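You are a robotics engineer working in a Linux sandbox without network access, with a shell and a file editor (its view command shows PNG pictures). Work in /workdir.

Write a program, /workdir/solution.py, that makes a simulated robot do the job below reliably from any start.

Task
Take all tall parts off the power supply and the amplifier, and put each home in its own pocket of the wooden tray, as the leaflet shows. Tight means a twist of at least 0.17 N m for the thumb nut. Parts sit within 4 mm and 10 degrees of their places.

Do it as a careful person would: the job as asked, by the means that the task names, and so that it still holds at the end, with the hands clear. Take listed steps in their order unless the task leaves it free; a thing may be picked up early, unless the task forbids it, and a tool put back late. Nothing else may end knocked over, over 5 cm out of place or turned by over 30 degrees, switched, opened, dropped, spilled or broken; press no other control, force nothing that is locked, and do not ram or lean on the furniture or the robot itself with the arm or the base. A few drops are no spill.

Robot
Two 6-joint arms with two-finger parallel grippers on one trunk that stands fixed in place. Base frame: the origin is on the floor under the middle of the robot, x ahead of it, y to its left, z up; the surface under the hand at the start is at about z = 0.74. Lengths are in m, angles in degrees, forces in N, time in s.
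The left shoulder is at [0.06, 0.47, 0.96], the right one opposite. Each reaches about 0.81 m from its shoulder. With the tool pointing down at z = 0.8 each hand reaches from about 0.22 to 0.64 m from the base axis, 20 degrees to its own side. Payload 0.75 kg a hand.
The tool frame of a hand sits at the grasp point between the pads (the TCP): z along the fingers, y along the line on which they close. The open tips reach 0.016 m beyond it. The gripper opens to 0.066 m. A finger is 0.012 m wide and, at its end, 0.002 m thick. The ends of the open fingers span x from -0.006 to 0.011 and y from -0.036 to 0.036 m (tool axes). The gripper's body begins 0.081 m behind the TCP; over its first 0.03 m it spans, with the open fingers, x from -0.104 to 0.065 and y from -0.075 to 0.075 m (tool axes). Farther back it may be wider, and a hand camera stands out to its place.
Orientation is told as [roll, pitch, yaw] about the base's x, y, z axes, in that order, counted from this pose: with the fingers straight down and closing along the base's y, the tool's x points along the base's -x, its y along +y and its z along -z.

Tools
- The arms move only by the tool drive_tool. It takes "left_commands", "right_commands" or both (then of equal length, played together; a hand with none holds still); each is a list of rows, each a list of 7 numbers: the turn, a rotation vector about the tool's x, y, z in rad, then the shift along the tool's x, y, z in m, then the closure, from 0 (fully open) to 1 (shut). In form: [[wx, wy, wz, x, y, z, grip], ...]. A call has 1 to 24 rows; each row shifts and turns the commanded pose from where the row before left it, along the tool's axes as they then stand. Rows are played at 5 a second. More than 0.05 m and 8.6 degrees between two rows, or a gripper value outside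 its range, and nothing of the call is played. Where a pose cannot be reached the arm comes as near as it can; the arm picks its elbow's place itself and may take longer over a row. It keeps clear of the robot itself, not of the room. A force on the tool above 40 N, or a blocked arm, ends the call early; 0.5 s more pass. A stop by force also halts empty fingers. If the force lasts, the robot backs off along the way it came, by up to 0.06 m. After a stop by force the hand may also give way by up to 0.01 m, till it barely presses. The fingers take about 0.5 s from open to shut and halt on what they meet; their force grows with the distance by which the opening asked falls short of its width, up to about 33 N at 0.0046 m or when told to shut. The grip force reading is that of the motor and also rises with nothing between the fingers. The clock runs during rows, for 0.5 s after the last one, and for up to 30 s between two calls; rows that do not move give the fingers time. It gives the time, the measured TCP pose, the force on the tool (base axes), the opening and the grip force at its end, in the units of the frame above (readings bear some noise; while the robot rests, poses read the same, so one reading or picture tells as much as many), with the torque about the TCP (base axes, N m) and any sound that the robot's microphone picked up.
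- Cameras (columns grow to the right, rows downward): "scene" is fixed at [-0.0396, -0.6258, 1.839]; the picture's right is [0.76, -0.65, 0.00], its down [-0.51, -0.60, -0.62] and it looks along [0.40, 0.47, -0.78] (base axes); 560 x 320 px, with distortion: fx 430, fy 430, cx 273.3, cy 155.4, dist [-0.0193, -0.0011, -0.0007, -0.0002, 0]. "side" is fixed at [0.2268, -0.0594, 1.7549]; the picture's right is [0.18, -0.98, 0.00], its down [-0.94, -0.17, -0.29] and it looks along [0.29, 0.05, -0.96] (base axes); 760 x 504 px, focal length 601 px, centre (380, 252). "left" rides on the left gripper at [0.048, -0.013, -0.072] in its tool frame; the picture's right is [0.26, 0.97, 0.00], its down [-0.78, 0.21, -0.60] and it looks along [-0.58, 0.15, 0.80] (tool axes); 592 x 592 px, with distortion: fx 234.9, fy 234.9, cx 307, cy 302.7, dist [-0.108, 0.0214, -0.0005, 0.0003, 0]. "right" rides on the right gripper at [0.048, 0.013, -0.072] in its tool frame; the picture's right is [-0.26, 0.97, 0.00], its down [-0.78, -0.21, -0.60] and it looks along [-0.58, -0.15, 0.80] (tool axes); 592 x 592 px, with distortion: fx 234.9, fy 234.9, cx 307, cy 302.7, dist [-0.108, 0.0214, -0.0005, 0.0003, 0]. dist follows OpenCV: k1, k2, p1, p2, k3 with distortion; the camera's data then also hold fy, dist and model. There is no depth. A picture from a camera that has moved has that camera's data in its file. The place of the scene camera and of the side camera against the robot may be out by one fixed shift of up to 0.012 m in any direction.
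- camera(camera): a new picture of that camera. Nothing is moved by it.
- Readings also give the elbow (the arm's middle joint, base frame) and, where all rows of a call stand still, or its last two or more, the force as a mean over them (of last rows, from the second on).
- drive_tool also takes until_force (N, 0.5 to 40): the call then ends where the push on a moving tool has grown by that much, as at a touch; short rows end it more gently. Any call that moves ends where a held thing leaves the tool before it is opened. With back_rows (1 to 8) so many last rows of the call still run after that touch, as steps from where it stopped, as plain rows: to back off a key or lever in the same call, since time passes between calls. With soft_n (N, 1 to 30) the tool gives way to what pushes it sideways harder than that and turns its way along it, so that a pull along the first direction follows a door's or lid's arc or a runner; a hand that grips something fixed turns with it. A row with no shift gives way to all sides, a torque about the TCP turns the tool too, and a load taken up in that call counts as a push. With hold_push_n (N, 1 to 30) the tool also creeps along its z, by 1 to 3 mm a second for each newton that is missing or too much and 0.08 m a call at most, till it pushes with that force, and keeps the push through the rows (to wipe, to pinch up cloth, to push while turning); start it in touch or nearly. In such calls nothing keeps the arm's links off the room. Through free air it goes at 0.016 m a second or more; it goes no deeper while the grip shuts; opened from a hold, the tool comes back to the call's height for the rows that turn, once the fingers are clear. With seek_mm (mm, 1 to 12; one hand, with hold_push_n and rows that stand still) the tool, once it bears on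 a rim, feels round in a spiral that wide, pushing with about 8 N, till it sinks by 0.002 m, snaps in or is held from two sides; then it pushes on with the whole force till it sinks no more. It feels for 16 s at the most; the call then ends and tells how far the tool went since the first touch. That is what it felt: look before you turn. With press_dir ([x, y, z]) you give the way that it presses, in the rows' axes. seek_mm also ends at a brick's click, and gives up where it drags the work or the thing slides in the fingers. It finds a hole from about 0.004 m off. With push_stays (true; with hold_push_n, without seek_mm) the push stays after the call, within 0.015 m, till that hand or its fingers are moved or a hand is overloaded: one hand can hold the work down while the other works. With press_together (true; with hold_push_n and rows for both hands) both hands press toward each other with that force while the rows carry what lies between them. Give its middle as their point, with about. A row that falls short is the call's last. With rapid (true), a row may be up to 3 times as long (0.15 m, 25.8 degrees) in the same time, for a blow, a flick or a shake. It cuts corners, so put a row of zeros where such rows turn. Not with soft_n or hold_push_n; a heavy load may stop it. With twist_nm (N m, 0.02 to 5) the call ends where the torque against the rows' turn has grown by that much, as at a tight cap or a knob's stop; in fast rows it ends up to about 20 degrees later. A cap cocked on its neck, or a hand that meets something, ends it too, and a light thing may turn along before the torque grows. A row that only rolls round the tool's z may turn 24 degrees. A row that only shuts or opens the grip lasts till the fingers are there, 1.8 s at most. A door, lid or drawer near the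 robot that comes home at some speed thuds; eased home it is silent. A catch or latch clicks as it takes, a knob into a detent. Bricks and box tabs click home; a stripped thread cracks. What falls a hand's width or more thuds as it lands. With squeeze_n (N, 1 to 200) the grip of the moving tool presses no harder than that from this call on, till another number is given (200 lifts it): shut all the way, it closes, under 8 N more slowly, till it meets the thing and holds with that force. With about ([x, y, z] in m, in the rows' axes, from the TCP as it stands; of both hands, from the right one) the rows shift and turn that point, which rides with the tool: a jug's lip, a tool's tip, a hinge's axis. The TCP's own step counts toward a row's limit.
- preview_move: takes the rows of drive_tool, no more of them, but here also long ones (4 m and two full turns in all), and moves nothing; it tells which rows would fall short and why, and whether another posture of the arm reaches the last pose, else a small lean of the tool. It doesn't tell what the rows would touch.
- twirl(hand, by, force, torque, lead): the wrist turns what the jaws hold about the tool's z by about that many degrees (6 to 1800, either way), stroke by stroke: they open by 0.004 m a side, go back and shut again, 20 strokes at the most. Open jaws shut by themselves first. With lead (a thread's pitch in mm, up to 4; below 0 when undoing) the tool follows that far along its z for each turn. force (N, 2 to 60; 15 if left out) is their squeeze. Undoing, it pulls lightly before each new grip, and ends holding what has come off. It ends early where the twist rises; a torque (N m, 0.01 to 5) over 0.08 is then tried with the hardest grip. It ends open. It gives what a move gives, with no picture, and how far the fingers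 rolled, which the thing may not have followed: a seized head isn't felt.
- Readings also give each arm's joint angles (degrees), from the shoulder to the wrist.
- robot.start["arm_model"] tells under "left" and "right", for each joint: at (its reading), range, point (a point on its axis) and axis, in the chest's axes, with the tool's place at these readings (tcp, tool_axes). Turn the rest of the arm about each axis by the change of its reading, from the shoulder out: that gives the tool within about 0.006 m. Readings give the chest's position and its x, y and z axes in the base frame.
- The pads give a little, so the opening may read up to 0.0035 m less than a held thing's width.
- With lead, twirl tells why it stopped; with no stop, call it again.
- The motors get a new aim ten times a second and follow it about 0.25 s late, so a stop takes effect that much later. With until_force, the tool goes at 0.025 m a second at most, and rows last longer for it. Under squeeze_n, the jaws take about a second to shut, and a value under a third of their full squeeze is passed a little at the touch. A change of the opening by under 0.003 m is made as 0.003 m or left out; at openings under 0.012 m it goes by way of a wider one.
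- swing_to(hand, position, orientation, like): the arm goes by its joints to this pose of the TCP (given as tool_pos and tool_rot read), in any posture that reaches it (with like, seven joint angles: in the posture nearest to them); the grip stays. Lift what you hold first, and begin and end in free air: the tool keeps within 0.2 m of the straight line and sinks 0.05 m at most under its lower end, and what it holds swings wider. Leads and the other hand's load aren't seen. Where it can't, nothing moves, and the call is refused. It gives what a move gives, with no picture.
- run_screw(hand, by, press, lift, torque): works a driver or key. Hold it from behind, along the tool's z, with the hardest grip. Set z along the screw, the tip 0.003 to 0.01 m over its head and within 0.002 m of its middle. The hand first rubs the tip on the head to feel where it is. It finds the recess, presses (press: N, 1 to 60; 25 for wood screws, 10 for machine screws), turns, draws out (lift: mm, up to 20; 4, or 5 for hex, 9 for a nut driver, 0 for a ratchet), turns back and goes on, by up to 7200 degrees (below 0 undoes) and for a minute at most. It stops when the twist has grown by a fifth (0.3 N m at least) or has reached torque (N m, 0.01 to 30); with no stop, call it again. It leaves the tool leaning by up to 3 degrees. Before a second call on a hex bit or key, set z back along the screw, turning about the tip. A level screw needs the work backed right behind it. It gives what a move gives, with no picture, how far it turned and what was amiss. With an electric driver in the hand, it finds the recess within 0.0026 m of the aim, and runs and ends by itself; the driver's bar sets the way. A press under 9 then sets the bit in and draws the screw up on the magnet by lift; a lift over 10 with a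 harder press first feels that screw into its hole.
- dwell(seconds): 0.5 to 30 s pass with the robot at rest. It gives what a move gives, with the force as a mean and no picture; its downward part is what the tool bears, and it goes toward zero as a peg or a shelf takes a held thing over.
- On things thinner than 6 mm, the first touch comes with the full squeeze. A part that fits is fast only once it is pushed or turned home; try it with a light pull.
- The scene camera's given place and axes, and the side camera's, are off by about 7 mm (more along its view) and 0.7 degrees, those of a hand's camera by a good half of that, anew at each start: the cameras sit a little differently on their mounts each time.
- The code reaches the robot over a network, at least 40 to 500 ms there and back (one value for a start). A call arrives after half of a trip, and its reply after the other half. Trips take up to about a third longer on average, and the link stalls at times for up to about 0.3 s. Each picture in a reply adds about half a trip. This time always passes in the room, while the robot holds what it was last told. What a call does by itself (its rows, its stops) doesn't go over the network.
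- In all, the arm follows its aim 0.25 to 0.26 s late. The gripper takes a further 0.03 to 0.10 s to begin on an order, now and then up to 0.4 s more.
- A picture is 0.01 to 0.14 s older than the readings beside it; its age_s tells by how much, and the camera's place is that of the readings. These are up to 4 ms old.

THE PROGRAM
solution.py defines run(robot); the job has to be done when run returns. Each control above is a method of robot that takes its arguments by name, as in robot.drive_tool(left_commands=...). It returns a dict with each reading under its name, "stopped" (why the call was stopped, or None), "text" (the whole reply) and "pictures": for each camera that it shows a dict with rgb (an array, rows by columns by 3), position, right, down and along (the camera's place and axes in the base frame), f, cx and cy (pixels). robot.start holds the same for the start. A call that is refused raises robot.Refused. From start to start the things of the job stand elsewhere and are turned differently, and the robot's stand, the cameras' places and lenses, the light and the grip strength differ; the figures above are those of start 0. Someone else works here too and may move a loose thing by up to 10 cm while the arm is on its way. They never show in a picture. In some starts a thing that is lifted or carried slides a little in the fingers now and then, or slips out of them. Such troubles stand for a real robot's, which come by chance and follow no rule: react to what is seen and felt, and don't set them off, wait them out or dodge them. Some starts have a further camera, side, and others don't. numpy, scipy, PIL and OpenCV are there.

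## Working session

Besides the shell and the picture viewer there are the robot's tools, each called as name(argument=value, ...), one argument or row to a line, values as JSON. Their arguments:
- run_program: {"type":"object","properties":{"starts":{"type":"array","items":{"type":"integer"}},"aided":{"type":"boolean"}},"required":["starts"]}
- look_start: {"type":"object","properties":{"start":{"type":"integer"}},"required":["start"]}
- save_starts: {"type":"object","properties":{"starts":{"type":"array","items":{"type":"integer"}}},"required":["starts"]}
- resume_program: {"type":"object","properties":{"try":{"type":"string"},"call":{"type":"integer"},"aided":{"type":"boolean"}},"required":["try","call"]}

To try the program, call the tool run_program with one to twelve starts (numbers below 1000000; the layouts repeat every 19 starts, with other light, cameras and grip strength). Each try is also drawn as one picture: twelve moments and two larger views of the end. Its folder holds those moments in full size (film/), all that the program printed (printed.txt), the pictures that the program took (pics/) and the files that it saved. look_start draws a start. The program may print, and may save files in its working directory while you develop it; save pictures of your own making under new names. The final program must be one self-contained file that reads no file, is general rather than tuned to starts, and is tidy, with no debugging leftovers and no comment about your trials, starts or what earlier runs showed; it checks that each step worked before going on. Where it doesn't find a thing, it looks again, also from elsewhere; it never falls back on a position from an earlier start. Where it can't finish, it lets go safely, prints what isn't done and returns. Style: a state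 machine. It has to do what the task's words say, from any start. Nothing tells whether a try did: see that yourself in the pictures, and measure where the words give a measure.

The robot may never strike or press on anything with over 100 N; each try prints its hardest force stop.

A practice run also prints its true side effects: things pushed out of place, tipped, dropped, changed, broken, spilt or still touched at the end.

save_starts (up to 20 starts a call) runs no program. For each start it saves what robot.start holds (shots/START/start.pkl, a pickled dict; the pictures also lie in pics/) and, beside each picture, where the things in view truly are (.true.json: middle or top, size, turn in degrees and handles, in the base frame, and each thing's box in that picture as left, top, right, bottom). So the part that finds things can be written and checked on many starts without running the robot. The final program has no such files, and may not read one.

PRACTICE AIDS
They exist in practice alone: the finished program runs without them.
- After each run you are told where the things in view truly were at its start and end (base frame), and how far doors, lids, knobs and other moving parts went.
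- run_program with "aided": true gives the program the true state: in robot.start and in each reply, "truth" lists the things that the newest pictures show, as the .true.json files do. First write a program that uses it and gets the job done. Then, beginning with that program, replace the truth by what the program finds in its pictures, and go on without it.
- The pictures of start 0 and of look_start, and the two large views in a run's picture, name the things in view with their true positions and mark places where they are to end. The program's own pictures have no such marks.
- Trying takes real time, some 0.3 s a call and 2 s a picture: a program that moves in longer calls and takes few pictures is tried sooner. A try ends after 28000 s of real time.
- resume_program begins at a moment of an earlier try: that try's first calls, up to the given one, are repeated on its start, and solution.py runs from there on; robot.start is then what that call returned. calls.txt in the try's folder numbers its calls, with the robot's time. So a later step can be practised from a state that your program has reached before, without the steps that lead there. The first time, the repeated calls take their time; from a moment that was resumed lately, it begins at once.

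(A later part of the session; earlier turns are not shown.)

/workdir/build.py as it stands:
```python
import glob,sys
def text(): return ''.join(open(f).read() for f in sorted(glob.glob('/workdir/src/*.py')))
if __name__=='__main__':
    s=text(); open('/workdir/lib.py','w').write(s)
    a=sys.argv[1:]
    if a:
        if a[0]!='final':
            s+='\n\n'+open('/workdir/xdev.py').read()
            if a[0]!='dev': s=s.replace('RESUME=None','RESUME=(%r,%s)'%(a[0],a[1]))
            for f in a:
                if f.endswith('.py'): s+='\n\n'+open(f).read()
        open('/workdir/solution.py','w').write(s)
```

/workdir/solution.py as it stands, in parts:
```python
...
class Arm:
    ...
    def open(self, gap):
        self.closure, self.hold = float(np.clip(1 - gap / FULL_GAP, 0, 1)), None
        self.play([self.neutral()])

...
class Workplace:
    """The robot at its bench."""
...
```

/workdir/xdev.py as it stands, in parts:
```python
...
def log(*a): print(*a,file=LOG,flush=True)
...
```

```bash
cd /workdir && cat src/h_states.py; cat xdev.py xdrop.py lg.sh
```

```text
# ---------------------------------------------------------------- the job, as a state machine

State = enum.Enum("State", "SURVEY CHOOSE SEARCH REACH UNSCREW GRIP PULL CARRY SET_DOWN RELEASE LET_GO "
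                           "INSPECT RECOVER FINISH DONE")

MOST_SURVEYS, MOST_INSPECTIONS, MOST_TRIES, MOST_TROUBLES = 4, 3, 20, 80
NUT_STROKE, NUT_PITCH, MOST_STROKES = 300 * DEG, 1 * MM, 16
# Where a part is aimed at its pocket, try after try.
NUDGES = np.array([(0, 0, 0), (0, 0, 0), (1, 1, 0), (-1, -1, 0), (1, -1, 0), (-1, 1, 0)]) * MM


def squared(grasp, planned):
    """The grasp once the fingers have centred the part and turned it square to their pads."""
    about = pose(None, PINCH)
    off = twist_of(inv(planned @ about) @ grasp @ about)
    return planned @ about @ step_of(off * (1, 0, 1, 0, 1, 0)) @ inv(about)


class Job(Workplace):
    """Each state is the method of its name, which gives the next state."""

    def __init__(self, robot):
        super().__init__(robot)
        self.failures = Trouble, robot.Refused, ValueError
        self.part = self.leg = self.arm = None
        self.surveys = self.inspections = self.troubles = self.misses = 0
        self.surveyed = self.just_seen = False

    def run(self):
        state = State.SURVEY
        while state is not State.DONE:
            try:
                state = getattr(self, state.name.lower())()
            except self.failures as trouble:
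                print(f"{state.name.lower()}: {trouble}")
                self.troubles += 1
                state = State.RECOVER if self.troubles < MOST_TROUBLES + 3 else State.DONE
        left = [part.kind.name for part in self.bench.parts if part.state != "home"]
        print("Not in the tray: " + ", ".join(left) if left else "All parts are in their pockets.")

    def survey(self):
        """Calibrates both arms and finds tray, boards, leaflet and cover.  The tray has to stay put meanwhile."""
        self.surveys += 1
        for arm in self.arms.values():
            self.park(arm)
        self.calibration.forget()
        self.found.clear()
        on_tray, on_board = [], {}
        for hand, arm in self.arms.items():
            on_tray += self.calibrate(arm, "tray", TRAY_VIEWS)[1:]
            on_board[hand] = self.calibrate(arm, BOARD_OF[hand], BOARD_VIEWS)
        self.travel(self.arms["left"], mirrored("left", *LOOKOUTS["tray"][0]))
        on_tray.append(self.look(self.arms["left"]))
        if self.surveys < MOST_SURVEYS and any(view.landmarks["tray"] is False for view in on_tray):
            raise Trouble("the tray isn't where it was")
        self.bench.leaflet = self.find_leaflet(on_tray + on_board["left"] + on_board["right"])
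        cover = self.bench.parts[-1]
        fit = self.hunt(cover, on_board["left"], self.calibration.landmark("supply")[:3, 3], 0.27,
                        cover.kind.sides()[:1])
        if fit and cover.kind.shows(fit, FAIRLY):
            self.bench.put(cover, fit.pose, "lost")
        self.surveyed = True
        return State.CHOOSE

    def choose(self):
        """Looks for what is lost; then plans the next carry of the part under way, else by the leaflet's order."""
        self.arm, order = None, list(KINDS.values())
        parts = [part for part in self.bench.parts
                 if part.state != "home" and part.tries < MOST_TRIES and self.bench.is_free(part)]
        parts.sort(key=lambda part: (part.state != "lost", order.index(part.kind), part.state == "mounted"))
        for (_, state), group in itertools.groupby(parts, lambda part: (part.kind, part.state)):
            if state == "lost":
                self.part = next(group)
                return State.SEARCH
            leg, part = min(((Planner(self.bench, part).plan(), part) for part in group), key=lambda o: o[0].cost)
            if np.isfinite(leg.cost):
                self.just_seen &= part is self.part
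                self.part, self.leg, self.arm, self.misses = part, leg, self.arms[leg.hand], 0
                part.tries += 1
                return State.REACH
        return State.INSPECT

    def search(self):
        """Finds a part whose place isn't known."""
        part = self.part
        part.tries += 1
        T = self.find(part)
        if T is None:
            part.tries = MOST_TRIES
            raise Trouble(f"the {part.kind.name} wasn't found")
        self.just_seen = True
        self.note(part, T)
        return State.CHOOSE

    def note(self, part, T):
        """Takes down where a part has been seen."""
        pocket = self.bench.pocket_at(part, T)
        if pocket:
            self.bench.put(part, self.bench.home(pocket), "home", pocket)
        else:
            level = part.kind.levelled(T)
            self.bench.put(part, level if gap_between(level, T)[1] < 4 * DEG else T,
                           "mounted" if self.bench.on_stud(part, T) else "loose")

    def taken_for(self):
        """The pose that the fingers take the part to have."""
        return self.bench.pose_of(self.part) @ self.leg.stance.offset

    def reach(self):
        """Brings the hand over the part and makes sure that the part is there."""
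        arm, part = self.arm, self.part
        self.travel(arm, self.above(arm, self.taken_for() @ self.leg.grasp, 0.035, FULL_GAP))
        if arm.closure > 0:
            arm.open(FULL_GAP)
        view, mounted = self.look(arm), part.state == "mounted"
        shift, turn = (0.7, 0.2) if mounted else (1.5, 2)
        fit = self.fit_part(part, [view], self.bench.pose_of(part), (shift, shift, 0.2), (0.2, 0.2, turn))
        trusted, self.just_seen = self.just_seen and part.tries > 3 or mounted and part.tries == 1, False
        if part.kind.shows(fit, FAIRLY):
            self.bench.put(part, fit.pose, part.state)
        elif not trusted:
            part.lose()
            return State.CHOOSE
        return State.UNSCREW if mounted and part.kind.name == "nut" else State.GRIP

    def come_over(self, grasp):
        """Narrows the fingers and brings their tips to just above the part."""
        arm, goal = self.arm, self.taken_for() @ grasp
        arm.open(self.leg.width + self.leg.stance.wider + 2 * PLAY + MM)
        top = apply(self.bench.pose_of(self.part), self.part.kind.corners)[:, 2].max()
        over = raised(goal, top - apply(goal, both_fingers(arm.gap))[:, 2].min() + 4 * MM)
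        arm.move(over)
        arm.settle(over, FINGER_TIP, 2 * MM, 3 * MM, 2)

    def close_on(self, grasp):
        """Lowers the open fingers round the part and shuts them."""
        arm, kind, goal = self.arm, self.part.kind, self.taken_for() @ grasp
        slack = np.clip(0.18 * np.ptp(apply(self.taken_for(), kind.corners)[:, 2]), 1.5 * MM, 3.5 * MM)
        arm.move(goal, 0.006)
        arm.settle(goal, FINGER_TIP, 1.5 * MM, 1.2 * MM, 2)
        for deeper in (0, 1, 1.5, 2):
            if arm.miss(goal, FINGER_TIP)[2] > slack:
                arm.move(raised(goal, -deeper * MM))
        if arm.miss(goal, FINGER_TIP)[2] > slack:
            raise Trouble(f"the fingers didn't get down round the {kind.name}")
        arm.shut()
        if not -4.5 * MM < arm.gap - self.leg.width < 2 * MM + self.leg.stance.wider:
            raise Trouble(f"the fingers didn't close on the {kind.name}")
        T = self.bench.pose_of(self.part)
        arm.hold = Hold(kind, squared(inv(kind.turned(T, self.taken_for()[:3, :3] @ T[:3, :3].T)) @ arm.tool, grasp),
                        arm.gap)

    def grip(self):
        self.come_over(self.leg.grasp)
        self.close_on(self.leg.grasp)
        return State.PULL

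    def unscrew(self):
        """Turns the nut stroke by stroke, till it follows a light pull."""
        arm, part = self.arm, self.part

        def grasp_at(spin):
            turn = arm.joints(self.bench.pose_of(part) @ self.leg.grasp)[5] - spin
            return pose(rot_z(turn)) @ self.leg.grasp

        def arc(start):
            return [arm.joints(self.bench.pose_of(part) @ grasp_at(spin))
                    for spin in np.linspace(start, -start, 38)[1:]]

        half = NUT_STROKE / 2
        self.travel(arm, self.above(arm, self.bench.pose_of(part) @ grasp_at(half), 0.02))
        bias = {way: lag.copy() for way, lag in arm.bias.items()}
        self.come_over(grasp_at(half))
        try:
            for _ in range(MOST_STROKES):
                self.close_on(grasp_at(half))
                arm.follow(arc(half), free=False)
                part.place.local = raised(part.place.local, NUT_PITCH * NUT_STROKE / (2 * math.pi))
                if self.rises(arm.tool, (0.006, 0.012)):
                    part.state = "held"
                    arm.move(self.above(arm, arm.tool, 0.01), 0.008, free=False)
                    return State.CARRY
                arm.play([arm.neutral()])
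                arm.open(self.leg.width + 2 * PLAY + 2 * MM)
                arm.follow(arc(-half), free=False)
        finally:
            # The long turns leave the command adrift, and the lag that was learnt meanwhile with it.
            arm.bias, arm.known = bias, False
        raise Trouble("the nut doesn't come off")

    def rises(self, start, heights):
        """Whether the hand follows upward pulls to each of these heights."""
        for height in heights:
            self.arm.move(raised(start, height), 0.004, free=False)
            if self.arm.tool[2, 3] - start[2, 3] < height * 0.5:
                return False
        return True

    def pull(self):
        """Draws the part straight off its seat, rocking it if it holds on."""
        arm, start = self.arm, self.arm.tool
        about = pose(None, PINCH)
        for height, rock in ((0.01, 0), (0.012, 3), (0.012, -3), (0.016, 5), (0.016, -5), (0.02, 7), (0.02, -7)):
            arm.move(raised(start @ about @ pose(rot_x(rock * DEG)) @ inv(about), height), 0.004, free=False)
            if arm.tool[2, 3] - start[2, 3] > 0.6 * height:
                self.part.state = "held"
                arm.move(self.above(arm, start, 0.02), 0.008, free=False)
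                return State.CARRY
        raise Trouble(f"the {self.part.kind.name} doesn't come off")

    def replan(self, home=True):
        """Plans the rest of the carry for the way the part is held now."""
        self.part.tries += 1
        self.leg = Planner(self.bench, self.part).plan(self.arm, self.leg.width, home)
        return State.CARRY if np.isfinite(self.leg.cost) and self.part.tries < MOST_TRIES else State.LET_GO

    def held_as_planned(self):
        return np.less(gap_between(self.arm.hold.grasp @ pose(None, PINCH), self.leg.grasp @ pose(None, PINCH)),
                       (4 * MM, 6 * DEG)).all()

    def carry(self):
        """Takes the part over its goal, and checks the goal and how the part sits in the fingers."""
        arm = self.arm
        if not self.held_as_planned():
            return self.replan()
        for looked_for_tray in (False, True):
            self.travel(arm, self.above(arm, self.bench.pose_at(self.leg.goal) @ arm.hold.grasp, 0.025))
            view = self.look(arm)
            if view.landmarks["tray"] is not False or looked_for_tray:
                break
            tray = self.calibration.landmark("tray")
            self.find_landmark(arm, "tray")
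            if np.greater(gap_between(tray, self.calibration.landmark("tray")), (4 * MM, 1.5 * DEG)).any():
                return self.replan()
        if not self.learn_grasp(arm, view) and abs(arm.gap - arm.hold.gap) > 3 * MM:
            return State.LET_GO
        return State.SET_DOWN if self.held_as_planned() else self.replan()

    def set_down(self):
        """Lowers the part till it bears; its height then tells whether it is in its pocket."""
        arm, grasp = self.arm, self.arm.hold.grasp
        depth = POCKET_DEPTH if self.leg.pocket else 0
        fall = fall_into_pocket(grasp) if self.leg.pocket else 0
        foot = inv(grasp)[:3, 3]
        goal = shifted(self.bench.pose_at(self.leg.goal) @ grasp, NUDGES[self.misses])
        over = raised(goal, depth + 3 * MM)
        arm.move(over, 0.008)
        arm.settle(over, foot, (0.8 if depth else 2.5) * MM, 2 * MM, 3)
        arm.move(raised(goal, fall - 3 * MM), 0.003, free=False)
        height = arm.miss(goal, foot)[2]
        if height < fall - 2 * MM:
            arm.move(raised(goal, fall - 5.5 * MM), 0.003, free=False)
        if depth - fall < 2 * MM or height < (fall + depth) / 2:
            return State.RELEASE
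        arm.move(raised(goal, 0.018), 0.006, free=False)
        self.misses = (self.misses + 1) % len(NUDGES)
        return State.CARRY if self.misses else self.replan(home=False)

    def release(self):
        """Lets go, rises and looks whether the part stands as it should."""
        arm, part = self.arm, self.part
        arm.play([arm.neutral()])
        goal = self.bench.pose_at(self.leg.goal)
        if not self.leg.pocket:
            goal = shifted(goal, ((arm.tool @ inv(arm.hold.grasp))[:3, 3] - goal[:3, 3]) * (1, 1, 0))
        self.bench.put(part, goal, "loose")
        arm.open(max(self.leg.width, arm.gap) + 2 * PLAY)
        arm.move(self.above(arm, arm.tool, 0.035, FULL_GAP), 0.008)
        arm.open(FULL_GAP)
        T = self.standing(part, [self.look(arm)])
        if T is None or self.leg.pocket and not self.bench.pocket_at(part, T):
            part.lose()
        else:
            self.note(part, T)
        return State.CHOOSE

    def let_go(self):
        """Puts the part down on the nearest free place, however it hangs in the fingers."""
        arm, kind, relief = self.arm, self.part.kind, Relief(self.bench)
        middle = apply(arm.tool @ inv(arm.hold.grasp), kind.middle)
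        spot, _ = min(relief.level_spots(), key=lambda entry: np.linalg.norm(entry[0] - middle)
                      + 10 * max(0, kind.radius + 0.015 - entry[1])
                      + 10 * max(0, np.linalg.norm((entry[0] - arm.shoulder[:3, 3])[:2]) - 0.58))
        T = within_reach(arm, shifted(arm.tool, (spot - middle) * (1, 1, 0)))
        T = raised(T, -relief.room(T[None], arm.points(), 2)[0])
        self.travel(arm, self.above(arm, T, 0.02))
        arm.move(T, 0.004, free=False)
        self.back_off()
        return State.CHOOSE if self.troubles < MOST_TROUBLES else State.FINISH

    def back_off(self):
        """Opens the fingers and lifts the hand; a part that they had is to be looked for."""
        arm, part = self.arm, self.part
        if part.state == "held":
            self.bench.put(part, arm.tool @ inv(arm.hold.grasp), "lost")
        elif part.state != "mounted":
            part.lose()
        arm.hold = None
        if arm.gap > 3 * MM:
            arm.open(arm.gap + 2 * PLAY)
        arm.move(within_reach(arm, raised(arm.tool, max(0.02, TABLE_Z + 0.11 - arm.tool[2, 3]))), 0.008, free=False)

    def inspect(self):
        """Looks over the whole tray; what doesn't sit in its pocket gets further tries."""
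        self.inspections += 1
        stretches = np.linspace(-0.165, 0.165, 4)
        for k, x in enumerate(stretches):
            views = self.look_round(apply(self.calibration.landmark("tray"), np.array([x, 0, 0])))
            for part in self.bench.parts:
                if part.state == "home" and views and np.abs(stretches - part.pocket[0] * MM).argmin() == k:
                    T = self.standing(part, views)
                    if T is None or not self.bench.pocket_at(part, T):
                        part.lose()
        left = [part for part in self.bench.parts if part.state != "home"]
        if not left or self.inspections == MOST_INSPECTIONS:
            return State.FINISH
        for part in left:
            part.tries = MOST_TRIES // 2
            if part.state == "loose":
                part.lose()
        return State.CHOOSE

    def recover(self):
        """Gets the hand clear after something went wrong."""
        arm, giving_up = self.arm, self.troubles >= MOST_TROUBLES
        if not self.surveyed:
            return State.SURVEY if self.surveys < MOST_SURVEYS else State.FINISH
        if arm and self.part.state == "held" and arm.holding:
            arm.move(self.above(arm, arm.tool, 0.015), 0.008, free=False)
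            return State.LET_GO if giving_up else self.replan()
        if arm:
            self.back_off()
        return State.FINISH if giving_up else State.CHOOSE

    def finish(self):
        for arm in self.arms.values():
            self.park(arm)
        return State.DONE


def run(robot):
    Job(robot).run()
# ---- development wrapper: logging, snapshots, resuming
import sys,pickle,time,os,traceback,copy,random
sys.path.insert(0,'/workdir')
from dev import Logged
U=np.array([1e3,1e3,1e3,1/DEG,1/DEG,1/DEG])
LOG=open('log.txt','w'); J=[None]; R=[None]
def log(*a): print(*a,file=LOG,flush=True)
def r1(x): return ' '.join('%.1f'%v for v in x)
DEPTH=[0]
def wrap(cls,name,after,quiet=False):
    f=getattr(cls,name)
    def g(self,*a,**k):
        t=time.process_time(); DEPTH[0]+=quiet
        try: r=f(self,*a,**k)
        finally: DEPTH[0]-=quiet
        after(self,r,time.process_time()-t,*a,**k); return r
    setattr(cls,name,g)
def tags(views): return [v.call for v in views]
_pic=Arm.picture
def picture(self):
    v=_pic(self); v.call=R[0].n; return v
Arm.picture=picture
REC=open('rec.pkl','wb')
def rec(what,**k): pickle.dump((what,k),REC); REC.flush()
def vinfo(v): return dict(call=v.call,hand=v.hand,pose=v.pose,tool=v.tool,gap=v.gap)
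TRUE={'transformer':'main transformer','choke':'little choke','wide coil':'wide ring coil','narrow coil':'narrow ring coil','long block':'long cooling block','short block':'short cooling block','cover':'shield cover','brace':'steel brace'}
def truth(kind,T):
    th=[t for t in R[0].truth if t['name']==TRUE.get(kind.name,kind.name)]
    if not th or T is None: return ''
    m=apply(T,kind.middle); t=min(th,key=lambda t:np.linalg.norm(m-t['centre']))
    return ' TRUE d %s tilt %s yaw %s'%(np.round((m-t['centre'])*1e3).astype(int).tolist(),t['tilt'],t['yaw'])
def where(kind,T): return '%s tilt %.0f yaw %.0f'%(np.round(apply(T,kind.middle),3).tolist(),tilt_of(T)/DEG,yaw_of(T)/DEG)
def a_fit_part(self,f,dt,part,views,guess,shift,turn):
    if DEPTH[0]: return
    d=f.pose@pose(None,part.kind.middle); g=guess@pose(None,part.kind.middle)
    log('    fit',part.kind.name,tags(views),'%.2f'%f.support,f.count,'|',r1((d[:3,3]-g[:3,3])*1e3),'|',r1(rotvec_of(d[:3,:3]@g[:3,:3].T)/DEG))
    rec('fit',state=J[0].now,kind=part.kind.name,index=self.bench.parts.index(part),views=[vinfo(v) for v in views],guess=guess,fit=f.pose,support=f.support,count=f.count,free=np.ndim(shift)==0,bench=bench_state(self.bench),truth=R[0].truth)
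wrap(Workplace,'fit_part',a_fit_part)
def a_fit_held(self,f,dt,arm,view,*a):
    P=pose(None,PINCH); t=twist_of(inv(P)@inv(view.tool)@f.pose@arm.hold.grasp@P)*U
    log('    held',view.call,'%.2f'%f.support,f.count,'|',r1(t[:3]),'|',r1(t[3:]),truth(arm.hold.kind,f.pose))
    rec('held',state=J[0].now,kind=arm.hold.kind.name,view=vinfo(view),grasp=arm.hold.grasp,fit=f.pose,support=f.support,count=f.count,truth=R[0].truth)
wrap(Workplace,'fit_held',a_fit_held)
def a_hunt(self,f,dt,part,views,middle,reach,*a):
    log('    hunt',part.kind.name,tags(views),'%.0fs'%dt,f and '%.2f %d '%(f.support,f.count)+where(part.kind,f.pose)+truth(part.kind,f.pose))
    rec('hunt',kind=part.kind.name,index=self.bench.parts.index(part),views=[vinfo(v) for v in views],middle=middle,reach=reach,fit=f and f.pose,support=f and f.support,bench=bench_state(self.bench),truth=R[0].truth)
wrap(Workplace,'hunt',a_hunt,True)
def a_find(self,T,dt,part): log('  found',part.kind.name,T is not None and where(part.kind,T)+truth(part.kind,T))
wrap(Workplace,'find',a_find)
_best_fit=best_fit
def best_fit(sights,shape,guess,spread,*a,**k):
    f=_best_fit(sights,shape,guess,spread,*a,**k)
    for n,s in LANDMARKS.items():
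        if s is shape: log('      mark',n[:4],getattr(sights[0][0],'call',''),'%.2f'%f.support,f.count,r1(twist_of(inv(guess)@f.pose)*U))
    return f
def a_miss(self,m,dt,goal,point): log('      miss',r1(m*1e3),'c',R[0].n)
wrap(Arm,'miss',a_miss)
def a_mark(self,v,dt,arm,name): T=self.calibration.landmark(name); J[0].surveyed and log('  !! refound',name,R[0].n,np.round(T[:2,3],4),round(yaw_of(T)/DEG,1))
wrap(Workplace,'find_landmark',a_mark)
def bench_state(B): return dict(x=B.calibration.x.copy(),leaflet=B.leaflet,parts=[(p.kind.name,p.place.base,p.place.local,p.state,p.pocket,p.tries) for p in B.parts])
def snapshot(job):
    return dict(cal=copy.deepcopy({k:v for k,v in job.calibration.__dict__.items()}),bench=bench_state(job.bench),part=job.part and job.bench.parts.index(job.part),
      arms={h:copy.deepcopy({k:v for k,v in a.__dict__.items() if k not in('robot','calibration','hold')}) for h,a in job.arms.items()})
def restore(job,d):
    job.calibration.__dict__.update(d['cal'])
    for h,a in d['arms'].items(): job.arms[h].__dict__.update(a)
    job.bench.leaflet=d['bench']['leaflet']; job.bench.parts=[Part(KINDS[n],Place(b,l),*r) for n,b,l,*r in d['bench']['parts']]
    job.part=None if d['part'] is None else job.bench.parts[d['part']]; job.found=set(LANDMARKS); job.surveyed=True
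def leg_text(self):
    L=self.leg; G=self.bench.pose_at(L.goal); k=self.part.kind
    return '%s %s %s lean %d cost %.1f %s %s'%(k.name,self.part.state,L.hand,round(math.atan2(-L.grasp[2,0],-L.grasp[2,2])/DEG),L.cost,'stance %.1f'%L.stance.cost if L.stance.cost else '','home' if L.pocket else where(k,G))
def a_replan(self,r,dt,*a,**k): log('  =>> %.0fs'%dt,leg_text(self))
wrap(Job,'replan',a_replan)
def state_wrapper(name):
    f=getattr(Job,name)
    def g(self):
        self.now=name; t=time.process_time()
        if name=='choose':
            os.makedirs('snap',exist_ok=True); pickle.dump(snapshot(self),open('snap/%d.pkl'%R[0].n,'wb'))
        log(name.upper() if name in('choose','inspect','let_go') else '  '+name,R[0].n,'t %.0f'%R[0].t)
        try: r=f(self)
        except Trouble as e: log('  !!',name,self.part and self.part.kind.name,R[0].n,e); raise
        except Exception as e: log('  !! EXC',name,traceback.format_exc()); raise
        if name=='choose' and r is State.REACH: log('  => %.0fs'%(time.process_time()-t),leg_text(self))
        if name=='set_down' and r is not State.RELEASE: log('  !! missed',self.part.kind.name,R[0].n)
        if name in('reach','release') and self.part.state=='lost': log('  !! doubted at',name,self.part.kind.name,R[0].n)
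        if name=='inspect': log('  left:',[(p.kind.name,p.state) for p in self.bench.parts if p.state!='home'])
        if name=='survey':
            for n in LANDMARKS: T=self.calibration.landmark(n); log('  ',n,np.round(T[:3,3],4),round(yaw_of(T)/DEG,2))
            T=self.bench.leaflet; log('   leaflet',T is not None and (np.round(T[:3,3],3),round(yaw_of(T)/DEG,1)))
        return r
    setattr(Job,name,g)
for s in State:
    if s is not State.DONE: state_wrapper(s.name.lower())
RESUME=None
def run(robot):
    t0=time.time(); robot=R[0]=Logged(robot,log)
    if RESUME:
        d=pickle.load(open('/workdir/runs/%s/snap/%d.pkl'%RESUME,'rb')); robot.n=RESUME[1]
        robot.start=dict(pickle.load(open('/workdir/runs/%s/log.pkl'%RESUME[0],'rb'))[2]); pickle.dump(('start',{},robot.start,''),open('log.pkl','wb')); robot._f=open('log.pkl','ab')
    job=J[0]=Job(robot)
    if RESUME:
        restore(job,d); job.survey=lambda: State.CHOOSE
    try: job.run()
    finally: log('real %.0f cpu %.0f sim %.0f'%(time.time()-t0,time.process_time(),R[0].t))
# dev only: lets each part fall once on its way, to practise finding it
_follow=Arm.follow; DROPPED=set()
def follow(self,path,free=True):
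    job=J[0]
    if self.hold and job.now=='carry' and len(path)>3 and id(job.part) not in DROPPED:
        DROPPED.add(id(job.part)); k=random.randint(2,len(path))
        R[0].open_last=(4,max(0.,1-(self.gap+0.012)/FULL_GAP)); log('  !! DROP',job.part.kind.name,R[0].n)
        hold,self.hold=self.hold,None
        _follow(self,path[:k],False); self.hold=hold; self.play([self.command]*3)
    _follow(self,path,free)
Arm.follow=follow
#!/bin/bash
# condensed log.  lg.sh RUN [from to]: all but miss/mark lines between two calls; without: only the events
if [ -z "$2" ]; then grep -E '!!|found|hunt|left:|real|LET_GO|heard.*(thud|crack)|=>>' runs/$1/log.txt | cut -c1-150
else awk -v a=$2 -v b=$3 '{ if ($3=="t") n=$2; if (n>=a && n<=b) print }' runs/$1/log.txt | grep -v "${4:-miss \|mark }" | cut -c1-150; fi
```

```bash
cd /workdir && cat ed.py dev.py && cat >> xdev.py <<'EOF'
_hunt=Workplace.hunt
def hunt(self,*a,**k):
    if time.process_time()>1500: log('  !! CPU CAP'); raise KeyError('cpu cap')
    return _hunt(self,*a,**k)
Workplace.hunt=hunt
EOF
python3 build.py dev && python3 -c "import ast;ast.parse(open('solution.py').read())" && grep -c DROPPED solution.py; df -h /workdir | tail -1; du -sh runs
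```

```text
"""tiny edit helper: edit(path); sub(a,b); cut(a,b,new); files are written at once"""
S={}
def edit(path): S['p']='/workdir/src/'+path+'.py' if '.' not in path else path; S['s']=open(S['p']).read()
def _w(): open(S['p'],'w').write(S['s'])
def sub(a,b,n=1):
    if S['s'].count(a)!=n: print('!! FAILED',S['p'],S['s'].count(a),repr(a[:70])); return
    S['s']=S['s'].replace(a,b); _w()
def cut(a,b,new):
    s=S['s']
    if a not in s or (b and b not in s[s.index(a):]): print('!! FAILED',S['p'],repr(a[:50]),repr(b)); return
    i=s.index(a); j=s.index(b,i) if b else len(s)
    S['s']=s[:i]+new+s[j:]; _w()
"""dev helpers: logging proxy for the robot"""
import pickle, numpy as np, time
class Logged:
    def __init__(s, robot, log=print):
        s._r=robot; s.start=robot.start; s.Refused=robot.Refused; s._f=open('log.pkl','wb'); s.n=0; s.t=0; s.log=log; s.truth=[]; s.open_last=None
        pickle.dump(('start',{},robot.start,''),s._f); s._f.flush()
    def __getattr__(s,name):
        f=getattr(s._r,name)
        def g(**kw):
            if s.open_last and name=='drive_tool':
                rows=kw.get('left_commands') or kw['right_commands']
                if not np.any(np.array(rows[-1][:6])>1e-9):
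                    for row in rows[-s.open_last[0]:]: row[6]=s.open_last[1]
                    s.open_last=None
            try: r=f(**kw)
            except s.Refused as e:
                pickle.dump((name,kw,{'refused':str(e)},s.n),s._f); s._f.flush(); raise
            s.n+=1; s.t=r.get('t',s.t)
            if name=='camera' and r.get('truth'):
                th=r['truth']; s.truth=th['things'] if isinstance(th,dict) and 'things' in th else th
            if r.get('heard'): s.log('      heard',r['heard'],s.n)
            pickle.dump((name,kw,r,s.n),s._f); s._f.flush(); return r
        return g
def load(path):
    out=[]
    with open(path+'/log.pkl','rb') as f:
        while True:
            try: out.append(pickle.load(f))
            except EOFError: break
    return out
0
/dev/vda        252G  5.0G   77G   7% /
2.9G	runs
```

run_program(
  starts=[40,42,43,44,46,48],
)

```text
start 40: the program ran to its end; ended at 1654 s after 715 calls; force stops 0; side effects: none; picture: runs/016_start40/film.png
truly, at the start (base frame, m): pocket tray middle [0.482, -0.041, 0.746], turned -87.0 degrees; main transformer middle [0.51, 0.333, 0.764], turned -90.0 degrees; little choke middle [0.578, 0.25, 0.76], turned -90.0 degrees; little choke middle [0.442, 0.25, 0.76], turned -90.0 degrees; wide ring coil middle [0.51, 0.25, 0.755], turned -90.0 degrees; narrow ring coil middle [0.442, -0.341, 0.753], turned -90.0 degrees; narrow ring coil middle [0.442, -0.449, 0.753], turned -90.0 degrees; long cooling block middle [0.566, -0.341, 0.764], turned -90.0 degrees; long cooling block middle [0.566, -0.449, 0.764], turned -90.0 degrees; short cooling block middle [0.465, -0.395, 0.759], turned -90.0 degrees; fat capacitor middle [0.58, -0.395, 0.765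], turned -90.0 degrees; fat capacitor middle [0.526, -0.395, 0.765], turned -90.0 degrees; slim capacitor middle [0.499, -0.341, 0.759], turned -90.0 degrees; slim capacitor middle [0.499, -0.449, 0.759], turned -90.0 degrees; shield cover middle [0.748, 0.243, 0.761], turned -34.0 degrees; steel brace middle [0.51, 0.333, 0.793], turned -90.0 degrees
truly, at the end (base frame, m): pocket tray middle [0.482, -0.041, 0.746], turned -87.0 degrees; main transformer middle [0.507, 0.146, 0.763], turned -86.0 degrees; little choke middle [0.51, 0.093, 0.759], turned -86.0 degrees; little choke middle [0.513, 0.046, 0.759], turned -87.0 degrees; wide ring coil middle [0.448, 0.144, 0.755], turned -101.0 degrees; narrow ring coil middle [0.451, 0.042, 0.753], turned -98.0 degrees; narrow ring coil middle [0.45, 0.09, 0.753], turned 63.0 degrees; long cooling block middle [0.496, -0.12, 0.763], turned -86.0 degrees; long cooling block middle [0.496, -0.159, 0.763], turned -86.0 degrees; short cooling block middle [0.451, -0.2, 0.758], turned -87.0 degrees; fat capacitor middle [0.537, -0.196, 0.764], turned -71.0 degrees; fat capacitor middle [0.494, -0.198, 0.764], turned -72.0 degrees; slim capacitor middle [0.479, -0.238, 0.758], turned -71.0 degrees; slim capacitor middle [0.523, -0.236, 0.758], turned -57.0 degrees; shield cover middle [0.527, -0.02, 0.767], turned -87.0 degrees; steel brace middle [0.493, -0.08, 0.75], turned 93.0 degrees
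unscrew: stopped in row 5 (left hand): the held thing left the tool; the commanded pose is now the measured one
All parts are in their pockets.

start 42: the program ran to its end; ended at 3137 s after 1014 calls; force stops 1, the hardest at 40 N; side effects: none; picture: runs/016_start42/film.png
truly, at the start (base frame, m): pocket tray middle [0.528, -0.003, 0.746], turned -87.0 degrees; main transformer middle [0.51, 0.383, 0.764], turned -90.0 degrees; little choke middle [0.578, 0.3, 0.76], turned -90.0 degrees; little choke middle [0.442, 0.3, 0.76], turned -90.0 degrees; wide ring coil middle [0.51, 0.3, 0.755], turned -90.0 degrees; narrow ring coil middle [0.442, -0.291, 0.753], turned -90.0 degrees; narrow ring coil middle [0.442, -0.399, 0.753], turned -90.0 degrees; long cooling block middle [0.566, -0.291, 0.764], turned -90.0 degrees; long cooling block middle [0.566, -0.399, 0.764], turned -90.0 degrees; short cooling block middle [0.465, -0.345, 0.759], turned -90.0 degrees; fat capacitor middle [0.58, -0.345, 0.765], turned -90.0 degrees; fat capacitor middle [0.526, -0.345, 0.765], turned -90.0 degrees; slim capacitor middle [0.499, -0.291, 0.759], turned -90.0 degrees; slim capacitor middle [0.499, -0.399, 0.759], turned -90.0 degrees; shield cover middle [0.387, 0.255, 0.766], turned 86.0 degrees; steel brace middle [0.51, 0.383, 0.793], turned -90.0 degrees
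truly, at the end (base frame, m): pocket tray middle [0.528, -0.001, 0.746], turned -87.0 degrees; main transformer middle [0.556, 0.185, 0.763], turned -87.0 degrees; little choke middle [0.56, 0.131, 0.759], turned -87.0 degrees; little choke middle [0.56, 0.083, 0.759], turned -87.0 degrees; wide ring coil middle [0.494, 0.181, 0.755], turned -101.0 degrees; narrow ring coil middle [0.5, 0.082, 0.753], turned 82.0 degrees; narrow ring coil middle [0.494, 0.128, 0.753], turned -80.0 degrees; long cooling block middle [0.539, -0.081, 0.763], turned -87.0 degrees; long cooling block middle [0.541, -0.118, 0.763], turned -87.0 degrees; short cooling block middle [0.497, -0.161, 0.758], turned -87.0 degrees; fat capacitor middle [0.579, -0.158, 0.764], turned -72.0 degrees; fat capacitor middle [0.539, -0.159, 0.764], turned -73.0 degrees; slim capacitor middle [0.569, -0.195, 0.758], turned -72.0 degrees; slim capacitor middle [0.523, -0.199, 0.758], turned -71.0 degrees; shield cover middle [0.572, 0.02, 0.767], turned -87.0 degrees; steel brace middle [0.539, -0.04, 0.75], turned 93.0 degrees
pull: stopped in row 6 (left hand): the force on the tool passed its limit at 40 N (the readings are from after the stop); the commanded pose is now the measured one
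carry: stopped in row 12 (right hand): the held thing left the tool; the commanded pose is now the measured one
carry: stopped in row 6 (right hand): the held thing left the tool; the commanded pose is now the measured one
All parts are in their pockets.

start 43: the program ran to its end; ended at 2139 s after 923 calls; force stops 0; side effects: none; picture: runs/016_start43/film.png
truly, at the start (base frame, m): pocket tray middle [0.484, -0.018, 0.746], turned 94.0 degrees; main transformer middle [0.51, 0.383, 0.764], turned -90.0 degrees; little choke middle [0.578, 0.3, 0.76], turned -90.0 degrees; little choke middle [0.442, 0.3, 0.76], turned -90.0 degrees; wide ring coil middle [0.51, 0.3, 0.755], turned -90.0 degrees; narrow ring coil middle [0.442, -0.291, 0.753], turned -90.0 degrees; narrow ring coil middle [0.442, -0.399, 0.753], turned -90.0 degrees; long cooling block middle [0.566, -0.291, 0.764], turned -90.0 degrees; long cooling block middle [0.566, -0.399, 0.764], turned -90.0 degrees; short cooling block middle [0.465, -0.345, 0.759], turned -90.0 degrees; fat capacitor middle [0.58, -0.345, 0.765], turned -90.0 degrees; fat capacitor middle [0.526, -0.345, 0.765], turned -90.0 degrees; slim capacitor middle [0.499, -0.291, 0.759], turned -90.0 degrees; slim capacitor middle [0.499, -0.399, 0.759], turned -90.0 degrees; shield cover middle [0.633, 0.405, 0.766], turned -99.0 degrees; steel brace middle [0.51, 0.383, 0.793], turned -90.0 degrees
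truly, at the end (base frame, m): pocket tray middle [0.483, -0.02, 0.746], turned 93.0 degrees; main transformer middle [0.458, -0.207, 0.763], turned 93.0 degrees; little choke middle [0.454, -0.155, 0.759], turned 93.0 degrees; little choke middle [0.451, -0.106, 0.759], turned 93.0 degrees; wide ring coil middle [0.519, -0.205, 0.755], turned -71.0 degrees; narrow ring coil middle [0.514, -0.103, 0.753], turned -71.0 degrees; narrow ring coil middle [0.516, -0.151, 0.753], turned -74.0 degrees; long cooling block middle [0.47, 0.058, 0.763], turned 93.0 degrees; long cooling block middle [0.467, 0.098, 0.763], turned 93.0 degrees; short cooling block middle [0.514, 0.14, 0.758], turned 93.0 degrees; fat capacitor middle [0.471, 0.137, 0.764], turned -27.0 degrees; fat capacitor middle [0.429, 0.135, 0.764], turned -28.0 degrees; slim capacitor middle [0.484, 0.177, 0.758], turned -26.0 degrees; slim capacitor middle [0.44, 0.174, 0.758], turned -27.0 degrees; shield cover middle [0.441, -0.043, 0.767], turned -86.0 degrees; steel brace middle [0.474, 0.018, 0.75], turned -87.0 degrees
All parts are in their pockets.

start 44: the program crashed; ended at 1991 s after 546 calls; force stops 0; side effects: none; picture: runs/016_start44/film.png
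truly, at the start (base frame, m): pocket tray middle [0.551, 0.021, 0.746], turned -89.0 degrees; main transformer middle [0.51, 0.383, 0.764], turned -90.0 degrees; little choke middle [0.578, 0.3, 0.76], turned -90.0 degrees; little choke middle [0.442, 0.3, 0.76], turned -90.0 degrees; wide ring coil middle [0.51, 0.3, 0.755], turned -90.0 degrees; narrow ring coil middle [0.442, -0.291, 0.753], turned -90.0 degrees; narrow ring coil middle [0.442, -0.399, 0.753], turned -90.0 degrees; long cooling block middle [0.566, -0.291, 0.764], turned -90.0 degrees; long cooling block middle [0.566, -0.399, 0.764], turned -90.0 degrees; short cooling block middle [0.465, -0.345, 0.759], turned -90.0 degrees; fat capacitor middle [0.58, -0.345, 0.765], turned -90.0 degrees; fat capacitor middle [0.526, -0.345, 0.765], turned -90.0 degrees; slim capacitor middle [0.499, -0.291, 0.759], turned -90.0 degrees; slim capacitor middle [0.499, -0.399, 0.759], turned -90.0 degrees; shield cover middle [0.492, 0.465, 0.761], turned 28.0 degrees; steel brace middle [0.51, 0.383, 0.793], turned -90.0 degrees
truly, at the end (base frame, m): pocket tray middle [0.551, 0.021, 0.746], turned -89.0 degrees; main transformer middle [0.51, 0.383, 0.764], turned -90.0 degrees; little choke middle [0.578, 0.3, 0.76], turned -90.0 degrees; little choke middle [0.442, 0.3, 0.76], turned -90.0 degrees; wide ring coil middle [0.51, 0.3, 0.755], turned -90.0 degrees; narrow ring coil middle [0.442, -0.291, 0.753], turned -90.0 degrees; narrow ring coil middle [0.442, -0.399, 0.753], turned -90.0 degrees; long cooling block middle [0.566, -0.291, 0.764], turned -90.0 degrees; long cooling block middle [0.566, -0.399, 0.764], turned -90.0 degrees; short cooling block middle [0.465, -0.345, 0.759], turned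 -90.0 degrees; fat capacitor middle [0.58, -0.345, 0.765], turned -90.0 degrees; fat capacitor middle [0.526, -0.345, 0.765], turned -90.0 degrees; slim capacitor middle [0.499, -0.291, 0.759], turned -90.0 degrees; slim capacitor middle [0.499, -0.399, 0.759], turned -90.0 degrees; shield cover middle [0.492, 0.465, 0.761], turned 28.0 degrees; steel brace middle [0.51, 0.383, 0.793], turned -90.0 degrees
unscrew: the fingers didn't close on the nut
grip: the fingers didn't close on the nut
Traceback (most recent call last):
  File "solution.py", line 2263, in run
    try: job.run()
         ~~~~~~~^^
  File "solution.py", line 1848, in run
    state = getattr(self, state.name.lower())()
  File "solution.py", line 2240, in g
    try: r=f(self)
           ~^^^^^^
  File "solution.py", line 1902, in search
    T = self.find(part)
  File "solution.py", line 2173, in g
    try: r=f(self,*a,**k)
           ~^^^^^^^^^^^^^
  File "solution.py", line 1805, in find
    fit = self.hunt(part, views, middle, 0.1, kind.sides(by_outline=True))
  File "solution.py", line 2267, in hunt
    if time.process_time()>1500: log('  !! CPU CAP'); raise KeyError('cpu cap')
                                                      ^^^^^^^^^^^^^^^^^^^^^^^^^
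KeyError: 'cpu cap'

start 46: the program ran to its end; ended at 1449 s after 657 calls; force stops 0; side effects: none; picture: runs/016_start46/film.png
truly, at the start (base frame, m): pocket tray middle [0.508, -0.016, 0.746], turned -91.0 degrees; main transformer middle [0.51, 0.383, 0.764], turned -90.0 degrees; little choke middle [0.578, 0.3, 0.76], turned -90.0 degrees; little choke middle [0.442, 0.3, 0.76], turned -90.0 degrees; wide ring coil middle [0.51, 0.3, 0.755], turned -90.0 degrees; narrow ring coil middle [0.442, -0.291, 0.753], turned -90.0 degrees; narrow ring coil middle [0.442, -0.399, 0.753], turned -90.0 degrees; long cooling block middle [0.566, -0.291, 0.764], turned -90.0 degrees; long cooling block middle [0.566, -0.399, 0.764], turned -90.0 degrees; short cooling block middle [0.465, -0.345, 0.759], turned -90.0 degrees; fat capacitor middle [0.58, -0.345, 0.765], turned -90.0 degrees; fat capacitor middle [0.526, -0.345, 0.765], turned -90.0 degrees; slim capacitor middle [0.499, -0.291, 0.759], turned -90.0 degrees; slim capacitor middle [0.499, -0.399, 0.759], turned -90.0 degrees; shield cover middle [0.444, 0.446, 0.767], turned -158.0 degrees; steel brace middle [0.51, 0.383, 0.793], turned -90.0 degrees
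truly, at the end (base frame, m): pocket tray middle [0.509, -0.016, 0.746], turned -91.0 degrees; main transformer middle [0.547, 0.169, 0.763], turned -91.0 degrees; little choke middle [0.547, 0.115, 0.759], turned -91.0 degrees; little choke middle [0.545, 0.066, 0.759], turned -91.0 degrees; wide ring coil middle [0.486, 0.17, 0.755], turned -105.0 degrees; narrow ring coil middle [0.486, 0.069, 0.753], turned -46.0 degrees; narrow ring coil middle [0.487, 0.115, 0.753], turned -32.0 degrees; long cooling block middle [0.514, -0.096, 0.763], turned -91.0 degrees; long cooling block middle [0.514, -0.134, 0.763], turned -90.0 degrees; short cooling block middle [0.467, -0.172, 0.758], turned -91.0 degrees; fat capacitor middle [0.55, -0.174, 0.764], turned -120.0 degrees; fat capacitor middle [0.509, -0.175, 0.764], turned -76.0 degrees; slim capacitor middle [0.491, -0.212, 0.758], turned -75.0 degrees; slim capacitor middle [0.536, -0.212, 0.758], turned -76.0 degrees; shield cover middle [0.555, 0.002, 0.767], turned 89.0 degrees; steel brace middle [0.518, -0.055, 0.75], turned 89.0 degrees
All parts are in their pockets.

start 48: the program crashed; ended at 2148 s after 564 calls; force stops 0; side effects: none; picture: runs/016_start48/film.png
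truly, at the start (base frame, m): pocket tray middle [0.504, -0.01, 0.746], turned 77.0 degrees; main transformer middle [0.51, 0.383, 0.764], turned -90.0 degrees; little choke middle [0.578, 0.3, 0.76], turned -90.0 degrees; little choke middle [0.442, 0.3, 0.76], turned -90.0 degrees; wide ring coil middle [0.51, 0.3, 0.755], turned -90.0 degrees; narrow ring coil middle [0.442, -0.291, 0.753], turned -90.0 degrees; narrow ring coil middle [0.442, -0.399, 0.753], turned -90.0 degrees; long cooling block middle [0.566, -0.291, 0.764], turned -90.0 degrees; long cooling block middle [0.566, -0.399, 0.764], turned -90.0 degrees; short cooling block middle [0.465, -0.345, 0.759], turned -90.0 degrees; fat capacitor middle [0.58, -0.345, 0.765], turned -90.0 degrees; fat capacitor middle [0.526, -0.345, 0.765], turned -90.0 degrees; slim capacitor middle [0.499, -0.291, 0.759], turned -90.0 degrees; slim capacitor middle [0.499, -0.399, 0.759], turned -90.0 degrees; shield cover middle [0.682, 0.242, 0.761], turned 3.0 degrees; steel brace middle [0.51, 0.383, 0.793], turned -90.0 degrees
truly, at the end (base frame, m): pocket tray middle [0.504, -0.01, 0.746], turned 77.0 degrees; main transformer middle [0.51, 0.383, 0.764], turned -90.0 degrees; little choke middle [0.578, 0.3, 0.76], turned -90.0 degrees; little choke middle [0.442, 0.3, 0.76], turned -90.0 degrees; wide ring coil middle [0.51, 0.3, 0.755], turned -90.0 degrees; narrow ring coil middle [0.442, -0.291, 0.753], turned -90.0 degrees; narrow ring coil middle [0.442, -0.399, 0.753], turned -90.0 degrees; long cooling block middle [0.566, -0.291, 0.764], turned -90.0 degrees; long cooling block middle [0.566, -0.399, 0.764], turned -90.0 degrees; short cooling block middle [0.465, -0.345, 0.759], turned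 -90.0 degrees; fat capacitor middle [0.58, -0.345, 0.765], turned -90.0 degrees; fat capacitor middle [0.526, -0.345, 0.765], turned -90.0 degrees; slim capacitor middle [0.499, -0.291, 0.759], turned -90.0 degrees; slim capacitor middle [0.499, -0.399, 0.759], turned -90.0 degrees; shield cover middle [0.682, 0.242, 0.761], turned 3.0 degrees; steel brace middle [0.51, 0.383, 0.793], turned -90.0 degrees
unscrew: the fingers didn't close on the nut
grip: the fingers didn't close on the nut
grip: the fingers didn't close on the nut
Traceback (most recent call last):
  File "solution.py", line 2263, in run
    try: job.run()
         ~~~~~~~^^
  File "solution.py", line 1848, in run
    state = getattr(self, state.name.lower())()
  File "solution.py", line 2240, in g
    try: r=f(self)
           ~^^^^^^
  File "solution.py", line 1902, in search
    T = self.find(part)
  File "solution.py", line 2173, in g
    try: r=f(self,*a,**k)
           ~^^^^^^^^^^^^^
  File "solution.py", line 1805, in find
    fit = self.hunt(part, views, middle, 0.1, kind.sides(by_outline=True))
  File "solution.py", line 2267, in hunt
    if time.process_time()>1500: log('  !! CPU CAP'); raise KeyError('cpu cap')
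                                                      ^^^^^^^^^^^^^^^^^^^^^^^^^
KeyError: 'cpu cap'
```

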